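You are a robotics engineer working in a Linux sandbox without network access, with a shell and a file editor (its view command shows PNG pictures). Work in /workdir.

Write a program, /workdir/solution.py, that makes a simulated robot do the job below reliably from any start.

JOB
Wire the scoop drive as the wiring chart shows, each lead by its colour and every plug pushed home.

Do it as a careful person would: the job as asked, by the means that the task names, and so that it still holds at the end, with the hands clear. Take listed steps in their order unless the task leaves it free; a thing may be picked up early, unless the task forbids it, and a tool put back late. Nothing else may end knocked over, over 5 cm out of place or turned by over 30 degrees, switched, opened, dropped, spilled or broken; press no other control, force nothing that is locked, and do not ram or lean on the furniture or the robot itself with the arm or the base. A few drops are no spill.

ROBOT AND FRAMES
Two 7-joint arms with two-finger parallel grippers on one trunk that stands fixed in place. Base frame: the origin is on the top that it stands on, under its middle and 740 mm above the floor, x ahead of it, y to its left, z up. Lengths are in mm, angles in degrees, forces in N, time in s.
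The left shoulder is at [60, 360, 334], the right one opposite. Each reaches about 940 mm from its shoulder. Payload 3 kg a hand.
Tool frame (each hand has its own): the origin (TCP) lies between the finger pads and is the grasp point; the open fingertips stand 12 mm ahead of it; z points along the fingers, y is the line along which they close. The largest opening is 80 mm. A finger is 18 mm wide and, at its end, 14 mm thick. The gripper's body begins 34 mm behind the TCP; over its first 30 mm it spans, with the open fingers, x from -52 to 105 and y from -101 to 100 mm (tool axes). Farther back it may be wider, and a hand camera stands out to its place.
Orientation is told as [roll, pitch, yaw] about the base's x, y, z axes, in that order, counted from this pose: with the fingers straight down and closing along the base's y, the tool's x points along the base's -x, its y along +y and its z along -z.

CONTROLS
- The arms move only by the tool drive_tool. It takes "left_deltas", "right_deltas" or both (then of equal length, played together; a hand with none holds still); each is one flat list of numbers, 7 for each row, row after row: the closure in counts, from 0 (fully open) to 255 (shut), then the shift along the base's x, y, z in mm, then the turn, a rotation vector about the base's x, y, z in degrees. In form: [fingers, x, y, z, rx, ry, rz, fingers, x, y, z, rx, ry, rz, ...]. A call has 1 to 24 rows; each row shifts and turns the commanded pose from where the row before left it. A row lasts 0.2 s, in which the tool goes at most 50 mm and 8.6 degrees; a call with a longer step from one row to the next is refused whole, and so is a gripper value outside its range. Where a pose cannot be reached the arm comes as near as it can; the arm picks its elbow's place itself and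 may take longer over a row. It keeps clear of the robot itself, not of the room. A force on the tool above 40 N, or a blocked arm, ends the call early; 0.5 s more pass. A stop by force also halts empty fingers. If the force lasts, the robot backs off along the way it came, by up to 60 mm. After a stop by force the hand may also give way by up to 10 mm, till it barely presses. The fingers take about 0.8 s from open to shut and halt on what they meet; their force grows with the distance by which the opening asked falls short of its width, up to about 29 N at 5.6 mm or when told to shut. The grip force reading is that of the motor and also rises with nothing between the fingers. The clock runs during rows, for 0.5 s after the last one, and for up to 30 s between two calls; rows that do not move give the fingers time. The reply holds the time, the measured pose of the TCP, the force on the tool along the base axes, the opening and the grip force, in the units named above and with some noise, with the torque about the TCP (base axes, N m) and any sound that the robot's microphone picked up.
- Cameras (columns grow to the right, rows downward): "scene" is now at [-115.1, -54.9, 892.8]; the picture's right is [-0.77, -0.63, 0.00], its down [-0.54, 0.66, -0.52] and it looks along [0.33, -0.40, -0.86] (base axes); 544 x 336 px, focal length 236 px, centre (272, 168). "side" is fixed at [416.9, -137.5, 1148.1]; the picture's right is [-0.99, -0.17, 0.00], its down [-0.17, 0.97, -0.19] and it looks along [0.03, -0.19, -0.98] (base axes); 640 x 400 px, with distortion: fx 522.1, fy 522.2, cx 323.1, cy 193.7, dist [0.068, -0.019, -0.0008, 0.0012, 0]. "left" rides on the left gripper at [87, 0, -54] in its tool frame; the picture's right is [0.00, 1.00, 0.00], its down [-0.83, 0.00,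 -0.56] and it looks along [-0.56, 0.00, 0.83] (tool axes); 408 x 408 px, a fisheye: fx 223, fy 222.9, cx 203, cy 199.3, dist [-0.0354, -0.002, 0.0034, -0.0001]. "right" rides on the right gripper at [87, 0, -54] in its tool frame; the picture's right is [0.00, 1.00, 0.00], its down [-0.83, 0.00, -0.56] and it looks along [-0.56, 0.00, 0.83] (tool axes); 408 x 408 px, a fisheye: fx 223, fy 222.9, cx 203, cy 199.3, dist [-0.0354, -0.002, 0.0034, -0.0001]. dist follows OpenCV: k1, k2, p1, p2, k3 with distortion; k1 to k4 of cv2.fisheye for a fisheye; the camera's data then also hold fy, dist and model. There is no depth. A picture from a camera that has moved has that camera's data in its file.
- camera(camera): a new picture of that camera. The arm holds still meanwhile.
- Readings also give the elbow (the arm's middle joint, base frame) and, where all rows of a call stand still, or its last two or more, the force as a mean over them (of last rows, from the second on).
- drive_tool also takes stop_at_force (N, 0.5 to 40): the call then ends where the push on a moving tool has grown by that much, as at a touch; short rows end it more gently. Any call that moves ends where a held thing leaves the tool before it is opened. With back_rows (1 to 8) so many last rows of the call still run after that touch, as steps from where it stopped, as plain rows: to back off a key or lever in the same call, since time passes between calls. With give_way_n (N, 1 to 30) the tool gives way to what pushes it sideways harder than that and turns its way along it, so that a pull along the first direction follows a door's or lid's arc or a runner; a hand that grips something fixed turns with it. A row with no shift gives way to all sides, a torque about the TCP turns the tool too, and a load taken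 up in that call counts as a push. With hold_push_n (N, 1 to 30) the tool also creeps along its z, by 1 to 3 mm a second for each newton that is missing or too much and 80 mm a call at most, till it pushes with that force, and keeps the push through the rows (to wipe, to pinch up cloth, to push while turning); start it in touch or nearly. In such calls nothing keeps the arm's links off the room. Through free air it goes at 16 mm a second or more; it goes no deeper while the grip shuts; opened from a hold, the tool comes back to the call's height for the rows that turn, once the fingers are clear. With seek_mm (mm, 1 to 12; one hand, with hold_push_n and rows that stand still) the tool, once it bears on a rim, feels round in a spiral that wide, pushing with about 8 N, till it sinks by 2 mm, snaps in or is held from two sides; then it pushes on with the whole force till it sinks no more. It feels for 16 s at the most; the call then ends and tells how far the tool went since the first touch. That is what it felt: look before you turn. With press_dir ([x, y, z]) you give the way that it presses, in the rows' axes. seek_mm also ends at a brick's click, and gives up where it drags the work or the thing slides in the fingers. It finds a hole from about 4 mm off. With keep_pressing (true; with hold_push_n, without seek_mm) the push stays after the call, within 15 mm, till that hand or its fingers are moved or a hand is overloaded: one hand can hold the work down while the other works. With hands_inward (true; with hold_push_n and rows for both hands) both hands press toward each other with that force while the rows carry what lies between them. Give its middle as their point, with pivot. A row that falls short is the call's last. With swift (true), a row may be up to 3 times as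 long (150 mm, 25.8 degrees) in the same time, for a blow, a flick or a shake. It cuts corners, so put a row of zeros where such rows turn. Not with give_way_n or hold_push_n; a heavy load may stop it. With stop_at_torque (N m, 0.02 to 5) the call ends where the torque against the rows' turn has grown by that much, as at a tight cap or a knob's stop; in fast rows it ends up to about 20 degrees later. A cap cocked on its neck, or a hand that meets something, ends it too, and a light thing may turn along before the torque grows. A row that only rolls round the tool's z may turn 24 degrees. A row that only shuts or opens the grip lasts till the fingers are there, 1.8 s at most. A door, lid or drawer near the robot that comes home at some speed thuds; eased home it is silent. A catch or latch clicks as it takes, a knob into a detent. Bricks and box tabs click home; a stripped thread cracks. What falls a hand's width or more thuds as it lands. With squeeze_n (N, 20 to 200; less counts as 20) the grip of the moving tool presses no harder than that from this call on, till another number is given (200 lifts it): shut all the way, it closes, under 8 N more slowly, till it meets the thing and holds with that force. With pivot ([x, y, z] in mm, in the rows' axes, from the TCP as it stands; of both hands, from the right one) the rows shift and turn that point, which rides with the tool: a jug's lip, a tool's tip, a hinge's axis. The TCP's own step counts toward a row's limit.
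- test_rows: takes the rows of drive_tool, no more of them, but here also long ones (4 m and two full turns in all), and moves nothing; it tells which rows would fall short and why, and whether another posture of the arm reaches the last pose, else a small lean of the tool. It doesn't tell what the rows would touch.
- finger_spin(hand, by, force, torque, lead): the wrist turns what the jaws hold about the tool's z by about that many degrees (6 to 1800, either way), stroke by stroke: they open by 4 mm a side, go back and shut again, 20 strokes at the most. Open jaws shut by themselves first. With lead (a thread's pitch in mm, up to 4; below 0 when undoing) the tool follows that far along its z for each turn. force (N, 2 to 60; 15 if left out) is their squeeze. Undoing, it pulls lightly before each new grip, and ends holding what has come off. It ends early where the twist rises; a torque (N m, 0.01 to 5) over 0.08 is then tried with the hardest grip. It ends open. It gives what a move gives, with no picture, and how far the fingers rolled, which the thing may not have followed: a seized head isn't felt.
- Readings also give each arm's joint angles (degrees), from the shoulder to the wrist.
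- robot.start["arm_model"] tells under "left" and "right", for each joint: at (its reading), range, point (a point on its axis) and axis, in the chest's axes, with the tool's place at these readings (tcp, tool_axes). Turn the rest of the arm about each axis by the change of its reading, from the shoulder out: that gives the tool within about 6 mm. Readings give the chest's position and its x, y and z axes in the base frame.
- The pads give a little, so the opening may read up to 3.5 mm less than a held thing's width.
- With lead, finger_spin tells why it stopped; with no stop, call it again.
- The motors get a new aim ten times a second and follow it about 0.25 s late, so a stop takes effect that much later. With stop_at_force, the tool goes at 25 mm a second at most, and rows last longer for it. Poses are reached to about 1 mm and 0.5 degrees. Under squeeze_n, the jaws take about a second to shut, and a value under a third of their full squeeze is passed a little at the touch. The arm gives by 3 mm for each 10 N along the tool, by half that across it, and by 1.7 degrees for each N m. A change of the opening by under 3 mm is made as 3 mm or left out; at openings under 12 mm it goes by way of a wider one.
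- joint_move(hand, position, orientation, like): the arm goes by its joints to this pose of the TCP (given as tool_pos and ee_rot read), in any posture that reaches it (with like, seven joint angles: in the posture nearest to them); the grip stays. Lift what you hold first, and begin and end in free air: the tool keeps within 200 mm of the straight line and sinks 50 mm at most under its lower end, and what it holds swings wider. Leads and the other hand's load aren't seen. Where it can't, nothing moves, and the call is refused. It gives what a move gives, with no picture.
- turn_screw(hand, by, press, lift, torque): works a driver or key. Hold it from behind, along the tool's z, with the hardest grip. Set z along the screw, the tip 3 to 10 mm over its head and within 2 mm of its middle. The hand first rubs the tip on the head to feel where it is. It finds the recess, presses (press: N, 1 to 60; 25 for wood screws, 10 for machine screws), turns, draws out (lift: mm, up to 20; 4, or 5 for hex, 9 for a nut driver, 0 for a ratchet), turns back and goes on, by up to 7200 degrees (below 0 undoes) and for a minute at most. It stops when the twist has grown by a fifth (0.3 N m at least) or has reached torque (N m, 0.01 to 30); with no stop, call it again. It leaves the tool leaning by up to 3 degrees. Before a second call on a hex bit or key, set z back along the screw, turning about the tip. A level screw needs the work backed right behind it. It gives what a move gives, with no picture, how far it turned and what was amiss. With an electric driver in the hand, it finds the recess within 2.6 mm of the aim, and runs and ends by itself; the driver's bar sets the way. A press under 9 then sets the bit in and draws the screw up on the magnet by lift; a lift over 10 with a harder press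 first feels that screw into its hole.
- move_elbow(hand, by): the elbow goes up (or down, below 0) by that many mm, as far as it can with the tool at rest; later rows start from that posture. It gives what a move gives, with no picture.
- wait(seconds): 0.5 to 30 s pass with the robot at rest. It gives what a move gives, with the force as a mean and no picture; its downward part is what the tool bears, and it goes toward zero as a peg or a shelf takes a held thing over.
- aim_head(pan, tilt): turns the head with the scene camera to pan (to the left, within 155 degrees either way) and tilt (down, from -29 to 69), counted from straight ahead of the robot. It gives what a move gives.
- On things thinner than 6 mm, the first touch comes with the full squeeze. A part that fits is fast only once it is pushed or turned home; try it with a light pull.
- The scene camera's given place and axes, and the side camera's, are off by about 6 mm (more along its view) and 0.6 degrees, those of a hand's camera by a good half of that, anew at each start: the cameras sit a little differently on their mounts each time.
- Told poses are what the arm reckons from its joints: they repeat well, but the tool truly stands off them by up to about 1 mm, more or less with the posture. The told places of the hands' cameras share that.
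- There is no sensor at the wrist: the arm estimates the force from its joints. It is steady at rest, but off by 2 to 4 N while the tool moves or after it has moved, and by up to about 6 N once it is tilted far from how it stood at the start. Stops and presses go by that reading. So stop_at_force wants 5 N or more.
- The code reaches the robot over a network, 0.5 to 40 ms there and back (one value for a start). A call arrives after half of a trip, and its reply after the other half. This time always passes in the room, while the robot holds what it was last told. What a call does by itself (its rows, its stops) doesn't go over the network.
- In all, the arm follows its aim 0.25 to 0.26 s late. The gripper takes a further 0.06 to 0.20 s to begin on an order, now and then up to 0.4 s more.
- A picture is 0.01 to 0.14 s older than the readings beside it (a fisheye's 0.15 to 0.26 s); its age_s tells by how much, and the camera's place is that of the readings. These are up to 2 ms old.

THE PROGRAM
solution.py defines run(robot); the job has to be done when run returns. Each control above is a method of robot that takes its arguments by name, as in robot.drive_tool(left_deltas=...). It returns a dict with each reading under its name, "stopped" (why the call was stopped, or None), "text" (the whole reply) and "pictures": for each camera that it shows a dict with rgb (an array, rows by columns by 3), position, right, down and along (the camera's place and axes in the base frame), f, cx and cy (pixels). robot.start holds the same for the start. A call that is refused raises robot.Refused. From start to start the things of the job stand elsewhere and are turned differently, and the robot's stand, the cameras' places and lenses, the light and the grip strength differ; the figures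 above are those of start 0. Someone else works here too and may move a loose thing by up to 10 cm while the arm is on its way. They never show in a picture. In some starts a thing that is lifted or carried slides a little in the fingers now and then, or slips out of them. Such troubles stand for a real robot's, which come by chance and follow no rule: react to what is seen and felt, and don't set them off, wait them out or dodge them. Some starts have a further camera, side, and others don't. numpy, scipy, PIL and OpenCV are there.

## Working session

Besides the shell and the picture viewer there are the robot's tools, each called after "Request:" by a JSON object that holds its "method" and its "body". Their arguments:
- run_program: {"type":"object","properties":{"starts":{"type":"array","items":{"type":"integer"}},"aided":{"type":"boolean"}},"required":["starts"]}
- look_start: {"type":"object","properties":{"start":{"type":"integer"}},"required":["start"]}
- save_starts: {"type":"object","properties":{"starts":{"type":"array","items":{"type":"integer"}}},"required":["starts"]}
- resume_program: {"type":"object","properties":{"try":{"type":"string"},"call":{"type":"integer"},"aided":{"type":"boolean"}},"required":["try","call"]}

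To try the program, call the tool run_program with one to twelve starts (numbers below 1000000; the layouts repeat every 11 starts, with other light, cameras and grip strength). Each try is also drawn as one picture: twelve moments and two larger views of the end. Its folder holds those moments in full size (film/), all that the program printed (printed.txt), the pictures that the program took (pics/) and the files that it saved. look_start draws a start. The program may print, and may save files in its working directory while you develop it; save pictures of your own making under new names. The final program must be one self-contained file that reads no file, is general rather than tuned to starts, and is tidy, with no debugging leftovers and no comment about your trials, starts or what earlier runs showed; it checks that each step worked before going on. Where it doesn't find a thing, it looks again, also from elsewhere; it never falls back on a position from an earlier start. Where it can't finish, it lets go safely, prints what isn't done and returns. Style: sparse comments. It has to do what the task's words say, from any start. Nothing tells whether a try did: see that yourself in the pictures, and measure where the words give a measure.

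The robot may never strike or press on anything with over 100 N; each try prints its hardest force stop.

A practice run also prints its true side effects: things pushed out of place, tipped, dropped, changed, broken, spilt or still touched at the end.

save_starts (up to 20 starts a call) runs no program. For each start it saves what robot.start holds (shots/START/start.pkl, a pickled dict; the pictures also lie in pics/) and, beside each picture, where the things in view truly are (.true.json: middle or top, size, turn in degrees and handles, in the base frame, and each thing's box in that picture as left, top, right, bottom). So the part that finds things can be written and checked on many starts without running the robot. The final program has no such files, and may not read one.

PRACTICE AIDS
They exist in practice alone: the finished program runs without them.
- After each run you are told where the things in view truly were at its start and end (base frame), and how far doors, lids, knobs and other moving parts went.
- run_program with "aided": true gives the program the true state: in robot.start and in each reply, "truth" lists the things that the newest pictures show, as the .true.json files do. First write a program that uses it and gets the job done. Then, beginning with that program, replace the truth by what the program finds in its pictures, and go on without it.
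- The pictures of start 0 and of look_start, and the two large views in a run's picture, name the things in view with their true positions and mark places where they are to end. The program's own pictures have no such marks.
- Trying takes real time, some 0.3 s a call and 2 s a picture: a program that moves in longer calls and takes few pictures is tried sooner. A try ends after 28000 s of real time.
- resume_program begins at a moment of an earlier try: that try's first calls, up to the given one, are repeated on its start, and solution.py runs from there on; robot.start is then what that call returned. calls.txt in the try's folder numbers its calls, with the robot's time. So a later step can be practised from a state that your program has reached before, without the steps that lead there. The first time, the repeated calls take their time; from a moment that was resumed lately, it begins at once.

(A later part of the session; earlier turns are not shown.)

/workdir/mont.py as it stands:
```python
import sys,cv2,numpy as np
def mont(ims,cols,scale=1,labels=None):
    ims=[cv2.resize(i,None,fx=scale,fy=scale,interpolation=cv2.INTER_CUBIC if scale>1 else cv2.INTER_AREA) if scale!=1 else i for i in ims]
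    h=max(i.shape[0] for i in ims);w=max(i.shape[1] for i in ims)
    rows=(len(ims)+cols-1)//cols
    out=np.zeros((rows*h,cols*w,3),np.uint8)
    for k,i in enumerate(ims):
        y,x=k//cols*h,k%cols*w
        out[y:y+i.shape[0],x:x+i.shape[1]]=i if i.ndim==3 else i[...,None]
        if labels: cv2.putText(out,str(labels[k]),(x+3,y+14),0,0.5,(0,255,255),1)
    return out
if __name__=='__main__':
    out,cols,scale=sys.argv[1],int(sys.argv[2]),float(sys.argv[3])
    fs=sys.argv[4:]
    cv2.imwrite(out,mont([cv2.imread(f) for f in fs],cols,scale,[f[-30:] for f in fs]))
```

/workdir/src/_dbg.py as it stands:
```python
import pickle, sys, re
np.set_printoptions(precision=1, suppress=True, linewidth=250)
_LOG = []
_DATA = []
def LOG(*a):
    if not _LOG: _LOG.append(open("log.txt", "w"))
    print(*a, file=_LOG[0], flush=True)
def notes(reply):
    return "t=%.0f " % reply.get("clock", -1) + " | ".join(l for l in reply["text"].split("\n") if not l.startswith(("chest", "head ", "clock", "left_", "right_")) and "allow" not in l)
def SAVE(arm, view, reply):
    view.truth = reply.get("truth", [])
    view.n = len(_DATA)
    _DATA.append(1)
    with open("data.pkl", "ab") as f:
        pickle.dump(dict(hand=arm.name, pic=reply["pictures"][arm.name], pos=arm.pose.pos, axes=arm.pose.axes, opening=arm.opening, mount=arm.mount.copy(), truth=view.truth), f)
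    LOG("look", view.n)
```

View /workdir/v/a.png

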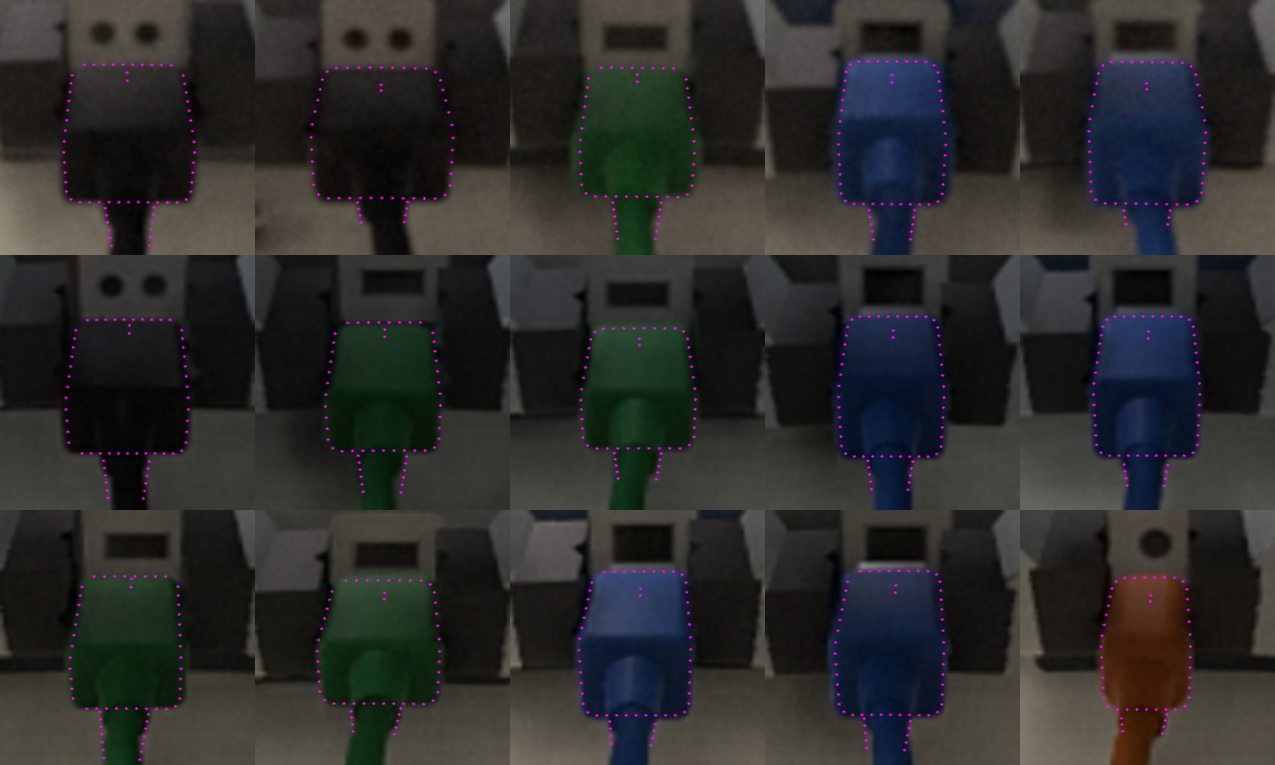

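```bash
cd /workdir && ls && cat build.sh && wc -l src/*.py && cat src/a_cam.py
```

```text
__pycache__
build.sh
cam0.py
collect.py
dev.py
kin0.py
lib0.py
m180.py
mont.py
pics
runs
shots
solution.py
src
start0
t.py
tr.py
v
x1.py
x2.py
#!/bin/bash
# usage: build.sh [extra]  -> solution.py with debug hooks
cd /workdir
cat src/[a-z]_*.py src/_dbg.py $1 > solution.py
python -m py_compile solution.py
   16 src/_dbg.py
  180 src/a_cam.py
  174 src/b_row.py
  160 src/c_plug.py
   91 src/d_arm.py
  621 total
"""Wire the scoop drive: find the sockets, read the chart, plug in both ends of every lead."""
from collections import Counter
from dataclasses import dataclass, field
from itertools import combinations

import cv2
import numpy as np
from scipy import ndimage
from scipy.optimize import least_squares
from scipy.spatial.transform import Rotation
from scipy.special import expit

UP = np.array([0.0, 0.0, 1.0])
TOOL_DOWN = np.diag([-1.0, 1.0, -1.0])
DEBUG = {}


def turn(axes, angles):
    return Rotation.from_euler(axes, angles, degrees=True).as_matrix()


def heading(yaw):
    return np.array([np.cos(np.radians(yaw)), np.sin(np.radians(yaw)), 0.0])


def bearing(vector):
    return float(np.degrees(np.arctan2(vector[1], vector[0])))


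def wrap(angle, middle=0.0):
    return (angle - middle + 180.0) % 360.0 - 180.0 + middle


def frame(yaw, pitch=0.0, roll=0.0):
    """Axes ahead, left and up of a thing that points along yaw, nose raised by pitch."""
    return turn("z", yaw) @ turn("x", roll) @ turn("y", -pitch)


def box(xs, ys, zs):
    return np.array([[x, y, z] for x in xs for y in ys for z in zs], float)


def sample(image, uv, border=cv2.BORDER_REPLICATE):
    uv = np.asarray(uv, np.float32)
    return cv2.remap(image, uv[..., 0], uv[..., 1], cv2.INTER_LINEAR, borderMode=border)


def blur(image, sigma):
    return cv2.GaussianBlur(image, (0, 0), sigma)


@dataclass
class Pose:
    pos: np.ndarray
    axes: np.ndarray

    def __matmul__(self, other):
        return Pose(self.pos + self.axes @ other.pos, self.axes @ other.axes)

    def inverse(self):
        return Pose(-self.axes.T @ self.pos, self.axes.T)

    def place(self, points):
        return self.pos + np.asarray(points, float) @ self.axes.T

    def shifted(self, by):
        return Pose(self.pos + by, self.axes)

    def at_height(self, z):
        return self.shifted((z - self.pos[2]) * UP)


def tool(pos, yaw, lean=0.0, roll=0.0):
    """Fingers down, the camera trailing the given bearing, the wrist leaning back from it."""
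    return Pose(np.array(pos, float), frame(yaw, lean, roll) @ TOOL_DOWN)


# ---------------------------------------------------------------- hand cameras

PAD_HALF_WIDTH, PAD_TIP, PAD_ROOT, PAD_THICKNESS = 8.75, 9.8, -3.0, 9.35


class View:
    """A fisheye picture of a hand camera; mount is its offset and twist in the tool frame."""

    def __init__(self, picture, tcp, axes, opening, mount):
        self.rgb = picture["rgb"].astype(np.float32)
        self.tcp, self.axes, self.opening, self.mount = np.array(tcp), axes, opening, mount
        self.told_place = np.array(picture["position"], float)
        self.told_axes = np.array([picture["right"], picture["down"], picture["along"]]).T
        self.focal = np.array([picture["f"], picture.get("fy", picture["f"])])
        self.centre = np.array([picture["cx"], picture["cy"]])
        self.dist = np.array(picture["dist"], float)

    @property
    def place(self):
        return self.told_place + self.axes @ self.mount[:3]

    def project(self, points):
        twist = Rotation.from_rotvec(self.axes @ self.mount[3:], degrees=True).as_matrix()
        q = (np.asarray(points, float) - self.place) @ (twist @ self.told_axes)
        r = np.hypot(q[..., 0], q[..., 1]) + 1e-9
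        angle = np.minimum(np.arctan2(r, q[..., 2]), 1.6)
        bent = angle * np.polyval(np.r_[self.dist[::-1], 1.0], angle * angle)
        return q[..., :2] * (bent / r)[..., None] * self.focal + self.centre

    def project_tool(self, points):
        return self.project(self.tcp + np.asarray(points, float) @ self.axes.T)

    def shows(self, point):
        return sample(self.free(), self.project([[point]]), cv2.BORDER_CONSTANT)[0, 0] > 0.5

    def free(self, margin=2):
        """Pixels that show the room, not the lens rim, the hand or its fingers."""
        mask = np.zeros(self.rgb.shape[:2], np.uint8)
        cv2.circle(mask, tuple(np.round(self.centre).astype(int)), int(1.03 * self.focal[0]), 1, -1)
        rim = self.project_tool([[19.0, y, -33.0] for y in np.linspace(-110, 110, 23)])
        parts = [np.vstack([rim, [[rim[-1, 0], 1000], [rim[0, 0], 1000]]])]
        for side in (-1, 1):
            inner = self.opening / 2
            pad = box((-9, 9), (side * inner, side * (inner + 13)), (PAD_ROOT - 2, PAD_TIP))
            neck = np.vstack([box((-10, 10), (side * (inner + 6), side * (inner + 13)), (-1,)),
                              box((-11, 11), (side * (inner + 12), side * (inner + 27)), (-22, -36))])
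            parts += [cv2.convexHull(self.project_tool(p).astype(np.float32))[:, 0] for p in (pad, neck)]
        for part in parts:
            cv2.fillPoly(mask, [np.round(part * 8).astype(np.int32)], 0, shift=3)
        return cv2.erode(mask, np.ones((2 * margin + 1,) * 2, np.uint8)).astype(np.float32)


def pad_edges(opening):
    """Points on the pads' tip and back edges, each with a neighbour on its bright side."""
    points, outside = [], []
    for side in (-1, 1):
        for t in np.linspace(0.25, 0.75, 5):
            points.append([PAD_HALF_WIDTH, side * (opening / 2 + t * PAD_THICKNESS), PAD_TIP])
            outside.append([0, 0, 0.5])
            points.append([PAD_HALF_WIDTH, side * (opening / 2 + PAD_THICKNESS),
                           PAD_ROOT + t * (PAD_TIP - PAD_ROOT)])
            outside.append([0, side * 0.5, 0])
    return np.array(points), np.array(points) + outside


def find_pad_edges(views):
    """Measure the pads' edges; gives a function for their misfit under the present mount."""
    mount = views[0].mount
    seen = [(v, np.log(blur(v.rgb.mean(2), 0.6) + 8), *pad_edges(v.opening)) for v in views]
    grid = box(*[np.arange(-11.25, 11.3, 0.75)] * 3)[:, None]
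    contrast = sum((sample(grey, v.project_tool(2 * out - on - grid))
                    - sample(grey, v.project_tool(3 * on - 2 * out - grid))).clip(-0.6, 0.6).sum(1)
                   for v, grey, on, out in seen)
    mount[:3] += grid[np.argmax(contrast), 0]
    steps = np.linspace(-3.5, 3.5, 29)
    edges = []
    for view, _, on, out in seen:
        uv = view.project_tool(on)
        normal = view.project_tool(out) - uv
        normal /= np.linalg.norm(normal, axis=1, keepdims=True)
        profile = sample(blur(view.rgb.mean(2), 0.7), uv[:, None] + steps[:, None] * normal[:, None])
        rise = np.gradient(profile, axis=1)
        weight = (rise - 0.5 * rise.max(1, keepdims=True)).clip(0) + 1e-9
        shift = (weight * steps).sum(1) / weight.sum(1)
        edges.append((view, on, uv + shift[:, None] * normal, normal))
    return lambda: np.concatenate([((v.project_tool(on) - uv) * n).sum(1) for v, on, uv, n in edges])


def mount_prior(mount):
    return mount / np.array([4.0, 4.0, 4.0, 0.3, 0.3, 0.3])


def calibrate(views):
    """Set the camera's mount so that it sees the finger pads where they are."""
    mount = views[0].mount
    pad_misfit = find_pad_edges(views)

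    def misfit(guess):
        mount[:] = guess
        return np.r_[pad_misfit() / 0.4, mount_prior(guess)]

    mount[:] = least_squares(misfit, mount.copy(), loss="soft_l1").x
    return pad_misfit
```

```bash
cd /workdir && cat src/b_row.py
```

```text
# ---------------------------------------------------------------- colours

HUES = {"red": (-25, 8), "orange": (9, 42), "green": (105, 175), "blue": (200, 245)}
COLOURS = (*HUES, "black")


def ramp(value, low, high):
    return np.clip((value - low) / (high - low), 0.0, 1.0)


def tints(ratio):
    """How strongly each pixel shows each lead's colour, given its ratio to the ground's colour."""
    hue, saturation, value = cv2.split(cv2.cvtColor(ratio.astype(np.float32), cv2.COLOR_RGB2HSV))
    hue = wrap(hue, 120.0)
    strength = ramp(saturation, 0.12, 0.5) * ramp(saturation * value, 0.06, 0.2)
    found = {name: strength * ramp(hue, low - 4, low + 2) * ramp(hue, high + 4, high - 2)
             for name, (low, high) in HUES.items()}
    found["black"] = ramp(value, 0.72, 0.4) * (1 - sum(found.values())).clip(0)
    return {name: tint.astype(np.float32) for name, tint in found.items()}


# ---------------------------------------------------------------- modules and chart

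@dataclass
class Row:
    """The modules' front face: y at x = 500, the bearing into them, the depth of table before them."""
    y: float
    yaw: float = 90.0
    depth: float = 0.0

    @property
    def inward(self):
        return heading(self.yaw)

    def point(self, x, gap=0.0, z=0.0):
        x, gap, z = (np.asarray(v, float)[..., None] for v in (x, gap, z))
        return [500.0, self.y, 0.0] + (x - 500.0) * heading(self.yaw - 90) - gap * self.inward + z * UP

    def gap(self, points):
        return (self.point(500.0) - points) @ self.inward


def face_picture(view, row, xs, zs):
    """The front faces seen square on, and where they are in view."""
    uv = view.project(row.point(xs[None], 0.0, zs[:, None]))
    return sample(view.rgb.mean(2), uv), sample(view.free(), uv, cv2.BORDER_CONSTANT)


def find_row(views):
    """The upright plane on which the views agree best."""
    xs, zs = np.arange(60.0, 960.0, 2.5), np.arange(10.0, 66.0, 2.5)

    def agreement(row):
        details = []
        for view in views:
            grey, free = face_picture(view, row, xs, zs)
            detail = np.log((grey + 8) / (cv2.blur(grey, (11, 1)) + 8))
            details.append(detail / np.sqrt(blur(detail * detail, 4) + 1e-3) * free)
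        return sum((a * b).sum() for a, b in combinations(details, 2))

    rough = max((Row(y) for y in np.arange(-280.0, -60.0, 4.0)), key=agreement)
    return max((Row(rough.y + dy, 90.0 + yaw) for dy in range(-8, 9, 2) for yaw in range(-4, 5)), key=agreement)


def table_depth(views, row):
    """How far from the face the table ends: its longest edge."""
    gaps = np.arange(150.0, 460.0, 1.5)
    steps = []
    for view in views:
        uv = view.project(row.point(view.place[0] + np.arange(-150.0, 150.0, 3.0)[None], gaps[:, None]))
        grey = blur(np.log(sample(view.rgb, uv) + 8), 1.5)
        free = sample(view.free(6), uv, cv2.BORDER_CONSTANT)
        before, after = (np.roll(grey, k, 0) for k in (7, -7))
        steps.append(np.abs(after - before).sum(2) * free + np.abs(np.gradient(grey, axis=0)).sum(2) * free * 3)
    step = np.percentile(np.hstack(steps), 30, axis=1)[8:-8]
    return gaps[8 + np.argmax(step)] if step.max() > 0.25 else gaps[-1]


def socket_match(view, row, xs, zs):
    """Likeness of each spot of the faces to a plate with a round, twin, flat or square hole."""
    pitch = xs[1] - xs[0]
    x, z = np.abs(np.meshgrid(np.arange(-15, 15.1, pitch), np.arange(-12, 12.1, pitch)))
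    holes = (3.5 - np.hypot(x, z), 2.8 - np.hypot(x - 4.7, z),
             np.minimum(6.8 - x, 3.0 - z), np.minimum(6.8 - x, 4.9 - z))
    casing = expit(np.maximum(x - 12.0, z - 10.0) / 0.7)
    templates = [-(expit(hole / 0.7) + shade * casing) for hole in holes for shade in (0.05, 0.4, 0.9)]
    grey, free = face_picture(view, row, xs, zs)
    match = np.max([cv2.matchTemplate(grey, t.astype(np.float32), cv2.TM_CCOEFF_NORMED) for t in templates], 0)
    return np.pad(match, [(n // 2, n // 2) for n in x.shape]), cv2.erode(free, np.ones(x.shape))


def socket_pixel(view, row, x, z):
    """Where the view shows the socket that is expected near (x, z), or None."""
    steps = np.arange(-22.0, 22.1, 1 / 3)
    match, free = socket_match(view, row, x + steps, z + steps)
    i, j = np.unravel_index(np.argmax(match), match.shape)
    if match[i, j] < 0.75 or free[i, j] < 0.9:
        return None
    return view.project(row.point(x + steps[j], 0.0, z + steps[i]))


def find_sockets(views, row, pad_misfit):
    """Adjust the row and the camera's mount to all sightings; gives the sockets in their order."""
    xs, zs = np.arange(40.0, 980.0), np.arange(4.0, 62.0)
    matches = []
    for view in views:
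        match, free = socket_match(view, row, xs, zs)
        matches.append(ndimage.maximum_filter(match * free * (np.linalg.norm(row.point(xs) - view.place, axis=1) < 360), 5))
    response = blur(np.max(matches, 0).clip(0) ** 2, 1.0)
    line = int(np.argmax((response ** 2).sum(1)))
    along = response[line]
    peaks = np.flatnonzero(along == ndimage.maximum_filter1d(along, 61))
    peaks = np.sort(peaks[np.argsort(-along[peaks])[:2 * len(COLOURS)]])
    DEBUG.update(along=along, peaks=peaks)
    if len(peaks) < 2 * len(COLOURS) or along[peaks].min() < 0.4:
        return None
    mount = views[0].mount
    state = np.r_[mount, row.y, row.yaw, zs[line], xs[peaks]]

    def sockets(guess):
        mount[:], row.y, row.yaw = guess[:6], guess[6], guess[7]
        return row.point(guess[9:], 0.0, guess[8])

    def misfit(guess):
        places = sockets(guess)
        errors = [view.project(places[k]) - uv for view, k, uv in sightings]
        return np.r_[np.ravel(errors) / 0.6, pad_misfit() / 0.6, mount_prior(mount)]

    for _ in range(2):
        sightings = [(view, k, socket_pixel(view, row, x, state[8])) for view in views
                     for k, x in enumerate(state[9:]) if np.linalg.norm(row.point(x) - view.place) < 360]
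        sightings = [s for s in sightings if s[2] is not None]
        if len({k for _, k, _ in sightings}) < len(peaks):
            return None
        state = least_squares(misfit, state, loss="soft_l1").x
        places = sockets(state)
    DEBUG.update(err=misfit(state)[:2 * len(sightings)] * 0.6)
    return places


def ink_colour(absorbed):
    """The lead colour of a printed line, from the shares of red, green and blue that it takes."""
    ratio = 1 - 0.7 * absorbed / absorbed.max()
    hue, saturation, _ = cv2.cvtColor(ratio.astype(np.float32)[None, None], cv2.COLOR_RGB2HSV)[0, 0]
    if saturation < 0.24:
        return "black"
    return min(HUES, key=lambda name: max(HUES[name][0] - wrap(hue, 120.0), wrap(hue, 120.0) - HUES[name][1]))


def read_chart(view, row):
    """Each colour's two terminals, counted from the left, read along the row of stems."""
    xs, heights = np.arange(200.0, 820.0), np.arange(290.0, 90.0, -1.0)
    terminals = 2 * len(COLOURS)
    readings = Counter()
    for skew in (0.0, 0.02, -0.02):
        zs = heights[:, None] + skew * (xs - 500.0)
        chart = cv2.blur(sample(view.rgb, view.project(row.point(xs[None], -100.0 - 0.25 * zs, zs))), (3, 3))
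        paper = cv2.morphologyEx(chart, cv2.MORPH_CLOSE, np.ones((1, 21)))
        for line in 1 - chart / (paper + 1e-3):
            spans = [s for s, in ndimage.find_objects(ndimage.label(line.max(1) > 0.25)[0])]
            spans = [s for s in spans if 3 <= s.stop - s.start <= 14]
            for first in range(len(spans) - terminals + 1):
                stems = spans[first:first + terminals]
                spacing = np.diff([s.start + s.stop for s in stems])
                if spacing.max() < 2.2 * spacing.min():
                    order = tuple(ink_colour(line[max(s.start - 3, 0):s.stop + 3].sum(0)) for s in stems)
                    readings[order] += all(order.count(name) == 2 for name in COLOURS)
    DEBUG.update(votes=+readings, n=len(readings))
    for order, votes in readings.most_common(1):
        if votes >= 6:
            return {name: [k for k in range(terminals) if order[k] == name] for name in COLOURS}
    return None
```

```bash
cd /workdir && cat src/c_plug.py src/d_arm.py src/_dbg.py
```

```text
# ---------------------------------------------------------------- plugs

# Width and height of a plug's body and the length of its nose.
PLUG_SIZES = {"red": (13, 13, 10), "orange": (13, 13, 10), "green": (17, 11, 9),
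              "blue": (16, 14, 13), "black": (19, 12, 12)}
BODY_HALF = 13.0
# Weights of red, green and blue in the contrast of a plug with what is round it.
CONTRASTS = {"red": (0.5, -0.6, -0.5), "orange": (0.7, -0.2, -0.9), "green": (-0.9, 0.7, -0.3),
             "blue": (-0.8, -0.2, 0.6), "black": (-0.5, -0.5, -0.4)}
ON_TABLE = np.array([[1, 0, 0, 0, 0, 0], [0, 1, 0, 0, 0, 0], [0, 0, 0, 0, 0, 2.5]])
IN_FINGERS = np.array([[1, 0, 0, 0, 0, 0], [0, 0, 0.6, 0, 0, 0], [0, 0, 0, 0, 2.5, 0]])


@dataclass
class Plug:
    colour: str
    pose: Pose
    score: float = 0.0

    @property
    def pos(self):
        return self.pose.pos

    @property
    def yaw(self):
        return bearing(self.pose.axes[:, 0])


def lying(colour, pos, yaw):
    return Pose(np.array([pos[0], pos[1], PLUG_SIZES[colour][1] / 2]), frame(yaw))


def outline(view, colour, pose):
    """Points of the plug that lie on its outline in the view, and the outward normals there."""
    half = np.array([BODY_HALF, *np.array(PLUG_SIZES[colour][:2]) / 2])
    corners = np.vstack([box((-1, 1), (-1, 1), (-1, 1)) * (half - 0.9 * (1 - axis)) for axis in np.eye(3)])
    uv = view.project(pose.place(corners))
    order = cv2.convexHull(uv.astype(np.float32), returnPoints=False)[:, 0]
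    points, normals = [], []
    for a, b in zip(order, np.roll(order, -1)):
        edge = uv[b] - uv[a]
        length = np.linalg.norm(edge)
        count = int(length * np.linalg.norm(pose.pos - view.place) / view.focal[0] / 1.5)
        for share in (np.arange(count) + 0.5) / max(count, 1):
            points.append(corners[a] + share * (corners[b] - corners[a]))
            normals.append([edge[1] / length, -edge[0] / length])
    across = np.cross([1.0, 0.0, 0.0], pose.inverse().place(view.place))
    across /= np.linalg.norm(across)
    for back, radius in zip(np.linspace(15.0, 27.0, 9), np.linspace(3.8, 2.4, 9)):
        for side in (across, -across):
            point = side * radius - [back, 0.0, 0.0]
            on, out = view.project(pose.place([point, point + side]))
            if cv2.pointPolygonTest(uv[order].astype(np.float32), tuple(on), True) < -1.0:
                points.append(point)
                normals.append((out - on) / np.linalg.norm(out - on))
    return np.array(points), np.array(normals)


def fit_plug(views, colour, pose, freedoms=ON_TABLE, steps=(1.5, 0.6, 0.25)):
    """Move the plug, within the given twists, till its outline shows the most contrast."""
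    pictures = []
    for view in views:
        rgb, free = blur(view.rgb, 0.6), view.free(1)
        others = tints(rgb / np.median(rgb[free > 0], 0))
        own = 1 - sum(others[name] for name in HUES if name != colour).clip(0, 1)
        pictures.append((view, rgb + 6.0, free, own))
    for step in steps:
        twists = box(*[np.arange(-4, 5) * step] * 3) @ freedoms
        turns = Rotation.from_rotvec(twists[:, 3:], degrees=True).as_matrix()
        total, count = 0.0, 0.0
        for view, rgb, free, own in pictures:
            points, normals = outline(view, colour, pose)
            uv = view.project(pose.place(points @ turns.transpose(0, 2, 1) + twists[:, None, :3]))
            reach = normals * max(1.0, step * view.focal[0] / np.linalg.norm(pose.pos - view.place))
            inside, outside = sample(rgb, uv - reach), sample(rgb, uv + reach)
            contrast = (2 * (inside - outside) / (inside + outside)) @ np.array(CONTRASTS[colour])
            seen = sample(free, uv[None, len(uv) // 2], cv2.BORDER_CONSTANT)
            total = total + (np.tanh(contrast / 0.45) * sample(own, uv - 2 * reach) * seen).sum(1)
            count += seen.sum()
        best = np.argmax(total)
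        pose = pose @ Pose(twists[best, :3], turns[best])
    return Plug(colour, pose, total[best] / max(count, 25.0))


def ground_ratio(rgb, weight, reach):
    """Each pixel over the colour of the plain ground near it; reach is in pixels."""
    small_rgb, small_weight = (cv2.resize(a, None, fx=0.25, fy=0.25, interpolation=cv2.INTER_AREA)
                               for a in (rgb + 1, weight))
    ground = np.median(small_rgb[small_weight >= 0.5 * small_weight.max()], 0)
    for least in (0.45, 0.7, 0.85):
        ratio = small_rgb / ground
        plain = small_weight * ramp(ratio.mean(2), least - 0.1, least) * (np.ptp(ratio, axis=2) < 0.2) + 1e-5
        ground = blur(plain[..., None] * small_rgb, reach / 4) / blur(plain, reach / 4)[..., None]
    return rgb / cv2.resize(ground, rgb.shape[1::-1])


class Plan:
    """Map of the leads' colours on the table in front of the modules."""
    PITCH, WEST, HEIGHT = 1.5, -70.0, 5.0

    def __init__(self, views, row):
        self.views, self.row = views, row
        xs, gaps = np.arange(self.WEST, 1050.0, self.PITCH), np.arange(0.0, row.depth, self.PITCH)
        self.points = row.point(xs[None], gaps[:, None], self.HEIGHT)
        layers, weights = [], []
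        for view in views:
            uv = view.project(self.points)
            ranges = np.linalg.norm(self.points - view.place, axis=2)
            free = sample(view.free(), uv, cv2.BORDER_CONSTANT) * (gaps > 3)[:, None]
            free *= ranges < min(4.0 * view.place[2], 560.0)
            found = tints(ground_ratio(sample(view.rgb, uv), free, 22))
            layers.append(np.array([found[name] for name in COLOURS]))
            weights.append(free * (560.0 / ranges) ** 8)
        total = np.sum(weights, 0)
        self.seen = (total > 0.5).astype(np.float32)
        mixed = sum(layer * weight for layer, weight in zip(layers, weights)) / (total + 1e-3)
        self.tint = dict(zip(COLOURS, mixed.astype(np.float32)))

    def read(self, layer, points):
        """Values of a layer at points of the table."""
        along = (points - self.row.point(self.WEST)) @ heading(self.row.yaw - 90)
        uv = np.stack([along, self.row.gap(points)], -1) / self.PITCH
        return sample(layer, uv.reshape(-1, uv.shape[-2], 2), cv2.BORDER_CONSTANT).reshape(along.shape)

    def best_outline(self, colour, centre):
        """The pose near the centre at which a body, bare on three sides, trails a cable."""
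        half = PLUG_SIZES[colour][0] / 2
        parts = ((box(np.linspace(-10, 10, 5), np.linspace(2 - half, half - 2, 4), [0]), 1.0),
                 (box(np.linspace(-12, 12, 5), (-half - 5, half + 5), [0]), -0.7),
                 (box((20, 25), (-4, 0, 4), [0]), -0.5),
                 (box((-18, -22, -26, -30), [0], [0]), 0.4),
                 (box((-22, -27), (-9, 9), [0]), -0.3))
        yaws = np.arange(0.0, 360.0, 10.0)
        spots = centre + box(*[np.arange(-8.0, 8.1, 2.0)] * 2, [0])
        axes = np.array([frame(yaw).T for yaw in yaws])
        score = sum(weight * self.read(self.tint[colour], spots[:, None, None] + points @ axes).mean(2)
                    for points, weight in parts)
        i, j = np.unravel_index(np.argmax(score), score.shape)
        return Plug(colour, lying(colour, spots[i], yaws[j]), score[i, j])

    def plugs(self, colour, most=2):
        """The loose plugs of one colour, the surest first."""
        tint = self.tint[colour]
        blob = blur(tint, 4.0 / self.PITCH) - blur(tint, 14.0 / self.PITCH)
        peaks = np.argwhere((blob == ndimage.maximum_filter(blob, 13)) & (blob > 0.3))
        peaks = sorted(map(tuple, peaks), key=lambda peak: -blob[peak])[:8]
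        found = []
        for rough in sorted((self.best_outline(colour, self.points[p]) for p in peaks), key=lambda p: -p.score):
            views = [v for v in self.views if v.shows(rough.pos)]
            if rough.score < 0.8 or not views or any(np.linalg.norm(rough.pos - p.pos) < 14 for p in found):
                continue
            view = min(views, key=lambda v: np.linalg.norm(v.place - rough.pos))
            plug = max((fit_plug([view], colour, lying(colour, rough.pos, rough.yaw + flip), steps=(1.3, 0.4))
                        for flip in (0, 180)), key=lambda p: p.score)
            DEBUG.setdefault("cands", []).append((colour, plug, rough.score))
            if plug.score > 0.5:
                found.append(Plug(colour, plug.pose, plug.score + rough.score))
        return sorted(found, key=lambda p: -p.score)[:most]


# ---------------------------------------------------------------- arms

class Arm:
    def __init__(self, robot, name, middle_yaw):
        self.robot, self.name, self.middle_yaw = robot, name, middle_yaw
        self.mount = np.zeros(6)
        self.closure = 0.0
        self.read(robot.start)

    def read(self, reply):
        self.pose = Pose(np.array(reply[f"{self.name}_tool_pos"], float),
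                         turn("xyz", reply[f"{self.name}_ee_rot"]) @ TOOL_DOWN)
        self.opening = reply[f"{self.name}_opening"]
        self.joints = np.array(reply[f"{self.name}_joint angles"], float)
        self.reply = reply
        return reply

    def yaw(self, pose):
        return wrap(bearing(pose.axes[:, 1]) - 90.0, self.middle_yaw)

    def rows(self, poses, step, swing):
        """Rows through the poses; the hand turns by way of the middle of its range."""
        rows, last = [], self.pose
        for goal in poses:
            start, yaws = last, (self.yaw(last), self.yaw(goal))
            first, final = (turn("z", -yaw) @ pose.axes for yaw, pose in zip(yaws, (start, goal)))
            tilt = Rotation.from_matrix(final @ first.T).as_rotvec(degrees=True)
            angle = abs(yaws[1] - yaws[0]) + np.linalg.norm(tilt)
            count = int(np.ceil(max(np.linalg.norm(goal.pos - start.pos) / step, angle / swing, 1)))
            for share in np.arange(1, count + 1) / count:
                axes = Rotation.from_rotvec(share * tilt, degrees=True).as_matrix() @ first
                now = Pose(start.pos + share * (goal.pos - start.pos),
                           turn("z", yaws[0] + share * (yaws[1] - yaws[0])) @ axes)
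                spin = Rotation.from_matrix(now.axes @ last.axes.T).as_rotvec(degrees=True)
                rows.append([self.closure, *(now.pos - last.pos), *spin])
                last = now
        return rows

    def deltas(self, rows):
        return {f"{self.name}_deltas": [float(v) for row in rows for v in row]}

    def drive(self, rows, **options):
        reply = self.read(self.robot.drive_tool(**self.deltas(rows), **options))
        LOG(self.name, len(rows), options, self.pose.pos, reply[f"{self.name}_ee_rot"], self.opening,
            reply[f"{self.name}_force"], self.joints.round(), reply["stopped"], notes(reply))
        return reply

    def still(self, count):
        return [[self.closure, 0, 0, 0, 0, 0, 0]] * count

    def move(self, *poses, step=45.0, rest=0, opening=None, **options):
        """Go through the poses; tells whether the hand has arrived at the last one."""
        if opening is not None:
            self.closure = 255.0 * (1 - opening / 80.0)
        rows = self.rows(poses, step, 8.4) + self.still(rest)
        for first in range(0, len(rows), 24):
            if self.drive(rows[first:first + 24], **options)["stopped"]:
                return False
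        return not poses or self.is_at(poses[-1], 4.0)

    def is_at(self, pose, tolerance):
        angle = np.degrees(Rotation.from_matrix(pose.axes @ self.pose.axes.T).magnitude())
        return np.linalg.norm(pose.pos - self.pose.pos) < tolerance and angle < tolerance

    def reaches(self, *poses):
        try:
            text = self.robot.test_rows(**self.deltas(self.rows(poses, 300.0, 45.0)))["text"]
        except self.robot.Refused:
            return False
        LOG("test", poses[-1].pos, text[:200])
        return "every row is in reach" in text

    def jump(self, pose, like):
        """Go by the joints, into the posture nearest to the given one."""
        angles = Rotation.from_matrix(pose.axes @ TOOL_DOWN).as_euler("xyz", degrees=True)
        try:
            self.read(self.robot.joint_move(hand=self.name, position=pose.pos.tolist(),
                                            orientation=angles.tolist(), like=list(like)))
        except self.robot.Refused as why:
            LOG("refused", why)
            return False
        LOG("jump", self.name, self.pose.pos, self.joints.round(), self.reply["stopped"], notes(self.reply))
        return self.is_at(pose, 6.0)

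    def look(self):
        reply = self.robot.camera(camera=self.name)
        view = View(reply["pictures"][self.name], self.pose.pos, self.pose.axes, self.opening, self.mount)
        SAVE(self, view, reply)
        return view
import pickle, sys, re
np.set_printoptions(precision=1, suppress=True, linewidth=250)
_LOG = []
_DATA = []
def LOG(*a):
    if not _LOG: _LOG.append(open("log.txt", "w"))
    print(*a, file=_LOG[0], flush=True)
def notes(reply):
    return "t=%.0f " % reply.get("clock", -1) + " | ".join(l for l in reply["text"].split("\n") if not l.startswith(("chest", "head ", "clock", "left_", "right_")) and "allow" not in l)
def SAVE(arm, view, reply):
    view.truth = reply.get("truth", [])
    view.n = len(_DATA)
    _DATA.append(1)
    with open("data.pkl", "ab") as f:
        pickle.dump(dict(hand=arm.name, pic=reply["pictures"][arm.name], pos=arm.pose.pos, axes=arm.pose.axes, opening=arm.opening, mount=arm.mount.copy(), truth=view.truth), f)
    LOG("look", view.n)
```

```bash
cd /workdir && cat x2.py && cat dev.py
```

```text
def grasp_of(colour, lean, ahead, clear):
    z = clear + 12*np.cos(np.radians(lean)) + 9*np.sin(np.radians(lean)) - PLUG_SIZES[colour][1]/2
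    return Pose(np.array([-2.0,0,z]), frame(0,lean) @ turn('z',180*ahead) @ TOOL_DOWN)
def tr(v,c,p):
    T=[t for t in v.truth if t['name']==c+' plug']
    if not T: return None
    t=min(T,key=lambda t:np.linalg.norm(np.array(t['centre'])-p));return t['centre'],t['yaw']+90,t['tilt'],t['foot_top_z']
def run(robot):
    a=Arm(robot,'right',40);l=Arm(robot,'left',-90)
    l.move(tool([*l.pose.pos[:2],440],0),tool([450,150,480],0))
    S=[]
    for p in (tool([780,-330,240],90,-10,5),tool([550,-330,240],90,-10),tool([370,-330,240],90,-10,20)):
        a.move(p,rest=2);S.append(a.look())
    row=find_row(S);LOG(row)
    K=[]
    for x,roll in ((370,20),(450,0),(620,0),(780,0)):
        a.move(tool(row.point(x,70,100),90,25,roll),rest=2);K.append(a.look())
    a.move(tool(row.point(500,120,270),90,38),rest=2);chart=read_chart(a.look(),row);LOG(chart)
    a.move(tool(row.point(600,170,70),90,-10),rest=2);c=[a.look()];a.move(rest=6,opening=23);c.append(a.look())
    f=calibrate(c);LOG(a.mount)
    sock=find_sockets(S+K,row,f);row.depth=table_depth(S,row);LOG(a.mount,row,sock.tolist())
    def survey():
        V=[]
        for p in (tool(row.point(740,170,240),90,-10,5),tool(row.point(430,170,240),90,-10,10)):
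            a.move(a.pose.at_height(max(a.pose.pos[2],110)),p,rest=1,opening=0);V.append(a.look())
        return Plan(V,row)
    used=set();n=0
    for _ in range(7):
        plan=survey();done=False
        for colour in ('black','green','blue','orange'):
            for plug in plan.plugs(colour):
                G=grasp_of(colour,12,0,(4.5,1.5)[n%2]);g=plug.pose@G
                cam=g.place([87,0,0])
                if row.gap(plug.pos)<115 or min(np.linalg.norm(q[:2]-[60,-360]) for q in (g.pos,cam))<250 or not a.reaches(g.at_height(110),g): continue
                ks=[k for k in chart[colour] if k not in used]
                if not ks: continue
                k=ks[0] if abs(wrap(plug.yaw))>90 else ks[-1]
                LOG('PICK',colour,plug.pos,plug.yaw,plug.score,'socket',k,'clear',(4.5,1.5)[n%2]);n+=1
                w=PLUG_SIZES[colour][0]
                a.move(g.at_height(110),g.at_height(60),opening=w+16,rest=2)
                v=a.look();plug=fit_plug([v],colour,plug.pose);LOG('CLOSE',plug.pos,plug.yaw,plug.score,tr(v,colour,plug.pos))
                g=plug.pose@G
                a.move(g.at_height(32),opening=w+8);a.move(g,stop_at_force=12)
                a.move(rest=5,opening=0)
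                held=a.pose.inverse()@plug.pose;held.pos[1]=0
                v=a.look();q=fit_plug([v],colour,a.pose@G.inverse(),IN_FINGERS,(1.0,0.3));d=G@a.pose.inverse()@q.pose
                LOG('HELD',a.opening,d.pos,'pitch %.1f'%np.degrees(np.arcsin(d.axes[2,0])),q.score,tr(v,colour,plug.pos))
                held=Pose(held.pos,G.inverse().axes)
                seat=Pose(sock[k]-row.inward*BODY_HALF,frame(row.yaw))@held.inverse()
                nose=PLUG_SIZES[colour][2]
                a.move(a.pose.at_height(70),seat.shifted(-row.inward*110).at_height(70),seat.shifted(-row.inward*(nose+25)),step=25,rest=2)
                v=a.look();q=fit_plug([v],colour,a.pose@held,IN_FINGERS,(1.0,0.3));d=held.inverse()@a.pose.inverse()@q.pose
                LOG('HELD2',a.opening,d.pos,'pitch %.1f'%np.degrees(np.arcsin(d.axes[2,0])),q.score,(a.pose@held).pos,tr(v,colour,a.pose.pos))
                a.move(seat.shifted(-row.inward*(nose+3)),step=12)
                r=a.drive(a.still(5),hold_push_n=24,seek_mm=4,press_dir=row.inward.tolist())
                LOG('SEEK',colour,k,'off',a.pose.pos-seat.pos,'snap' in r['text'])
                a.move(rest=3,opening=w+8);a.move(a.pose.shifted(-row.inward*15+UP*30),a.pose.shifted(-row.inward*40).at_height(110),rest=1)
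                v=a.look();LOG('AFTER',sock[k],tr(v,colour,sock[k]))
                used.add(k);done=True;break
            if done: break
        if not done: break
import glob,pickle,numpy as np,cv2
from mont import mont
np.set_printoptions(precision=2,suppress=True,linewidth=170)
for f in sorted(glob.glob('/workdir/src/[a-z]_*.py')): exec(compile(open(f).read(),f,'exec'))
RUNS=['runs/009_start11','runs/009_start1','runs/007_start2']+[f'runs/009_start{i}' for i in range(3,11)]
def loadrun(r):
    D=pickle.load(open(r+'/data.pkl','rb'));m={'left':np.zeros(6),'right':np.zeros(6)};V={}
    for d in D:
        v=View(d['pic'],d['pos'],turn('xyz',d['rot'])@TOOL_DOWN,d['opening'],m[d['hand']]);v.truth=d['truth']
        V.setdefault(d['hand'][0]+':'+d['tag'],[]).append(v)
    return V,m
def bgr(v): return np.ascontiguousarray(v.rgb[...,::-1]).astype(np.uint8)
def LOG(*a): pass
def loadnew(r):
    V=[];m={'left':np.zeros(6),'right':np.zeros(6)}
    with open(r+'/data.pkl','rb') as f:
        while True:
            try: d=pickle.load(f)
            except EOFError: break
            v=View(d['pic'],d['pos'],d['axes'],d['opening'],m[d['hand']]);v.truth=d['truth'];v.hand=d['hand'];v.m0=d['mount'];V.append(v)
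    return V,m
def draw(v,plug,k=3,half=35):
    c=v.project(plug.pos).round().astype(int)
    im=cv2.resize(cv2.getRectSubPix(bgr(v),(2*half+1,)*2,tuple(map(float,c))),None,fx=k,fy=k,interpolation=cv2.INTER_CUBIC)
    for p in v.project(plug.pose.place(np.vstack([outline(v,plug.colour,plug.pose)[0],[[16,0,0],[19,0,0]]]))):
        cv2.circle(im,tuple(np.round(((p-c+half+.5)*k-.5)*8).astype(int)),6,(255,0,255),-1,cv2.LINE_AA,3)
    return np.ascontiguousarray(im[::-1,::-1])
def truepose(t):
    c=t['name'].split()[0];yaw=t['yaw']+90
    p=np.array(t['centre'])+heading(yaw)*(12-PLUG_SIZES[c][2])/2
    return c,p,yaw
def planpic(P,plugs=()):
    t=P.tint;im=np.dstack([t['blue']+t['black'],t['green']+t['black']+.55*t['orange'],t['red']+t['orange']+t['black']]).clip(0,1)*215+40*P.seen[...,None]
    im=im.astype(np.uint8).copy()
    for p in plugs:
        q=[np.array([(x-P.row.point(P.WEST))@heading(P.row.yaw-90),P.row.gap(x)])/P.PITCH for x in (p.pos,p.pose.place([35,0,0]))]
        cv2.arrowedLine(im,*[tuple(np.round(u).astype(int)) for u in q],(255,0,255),1)
    return im
```

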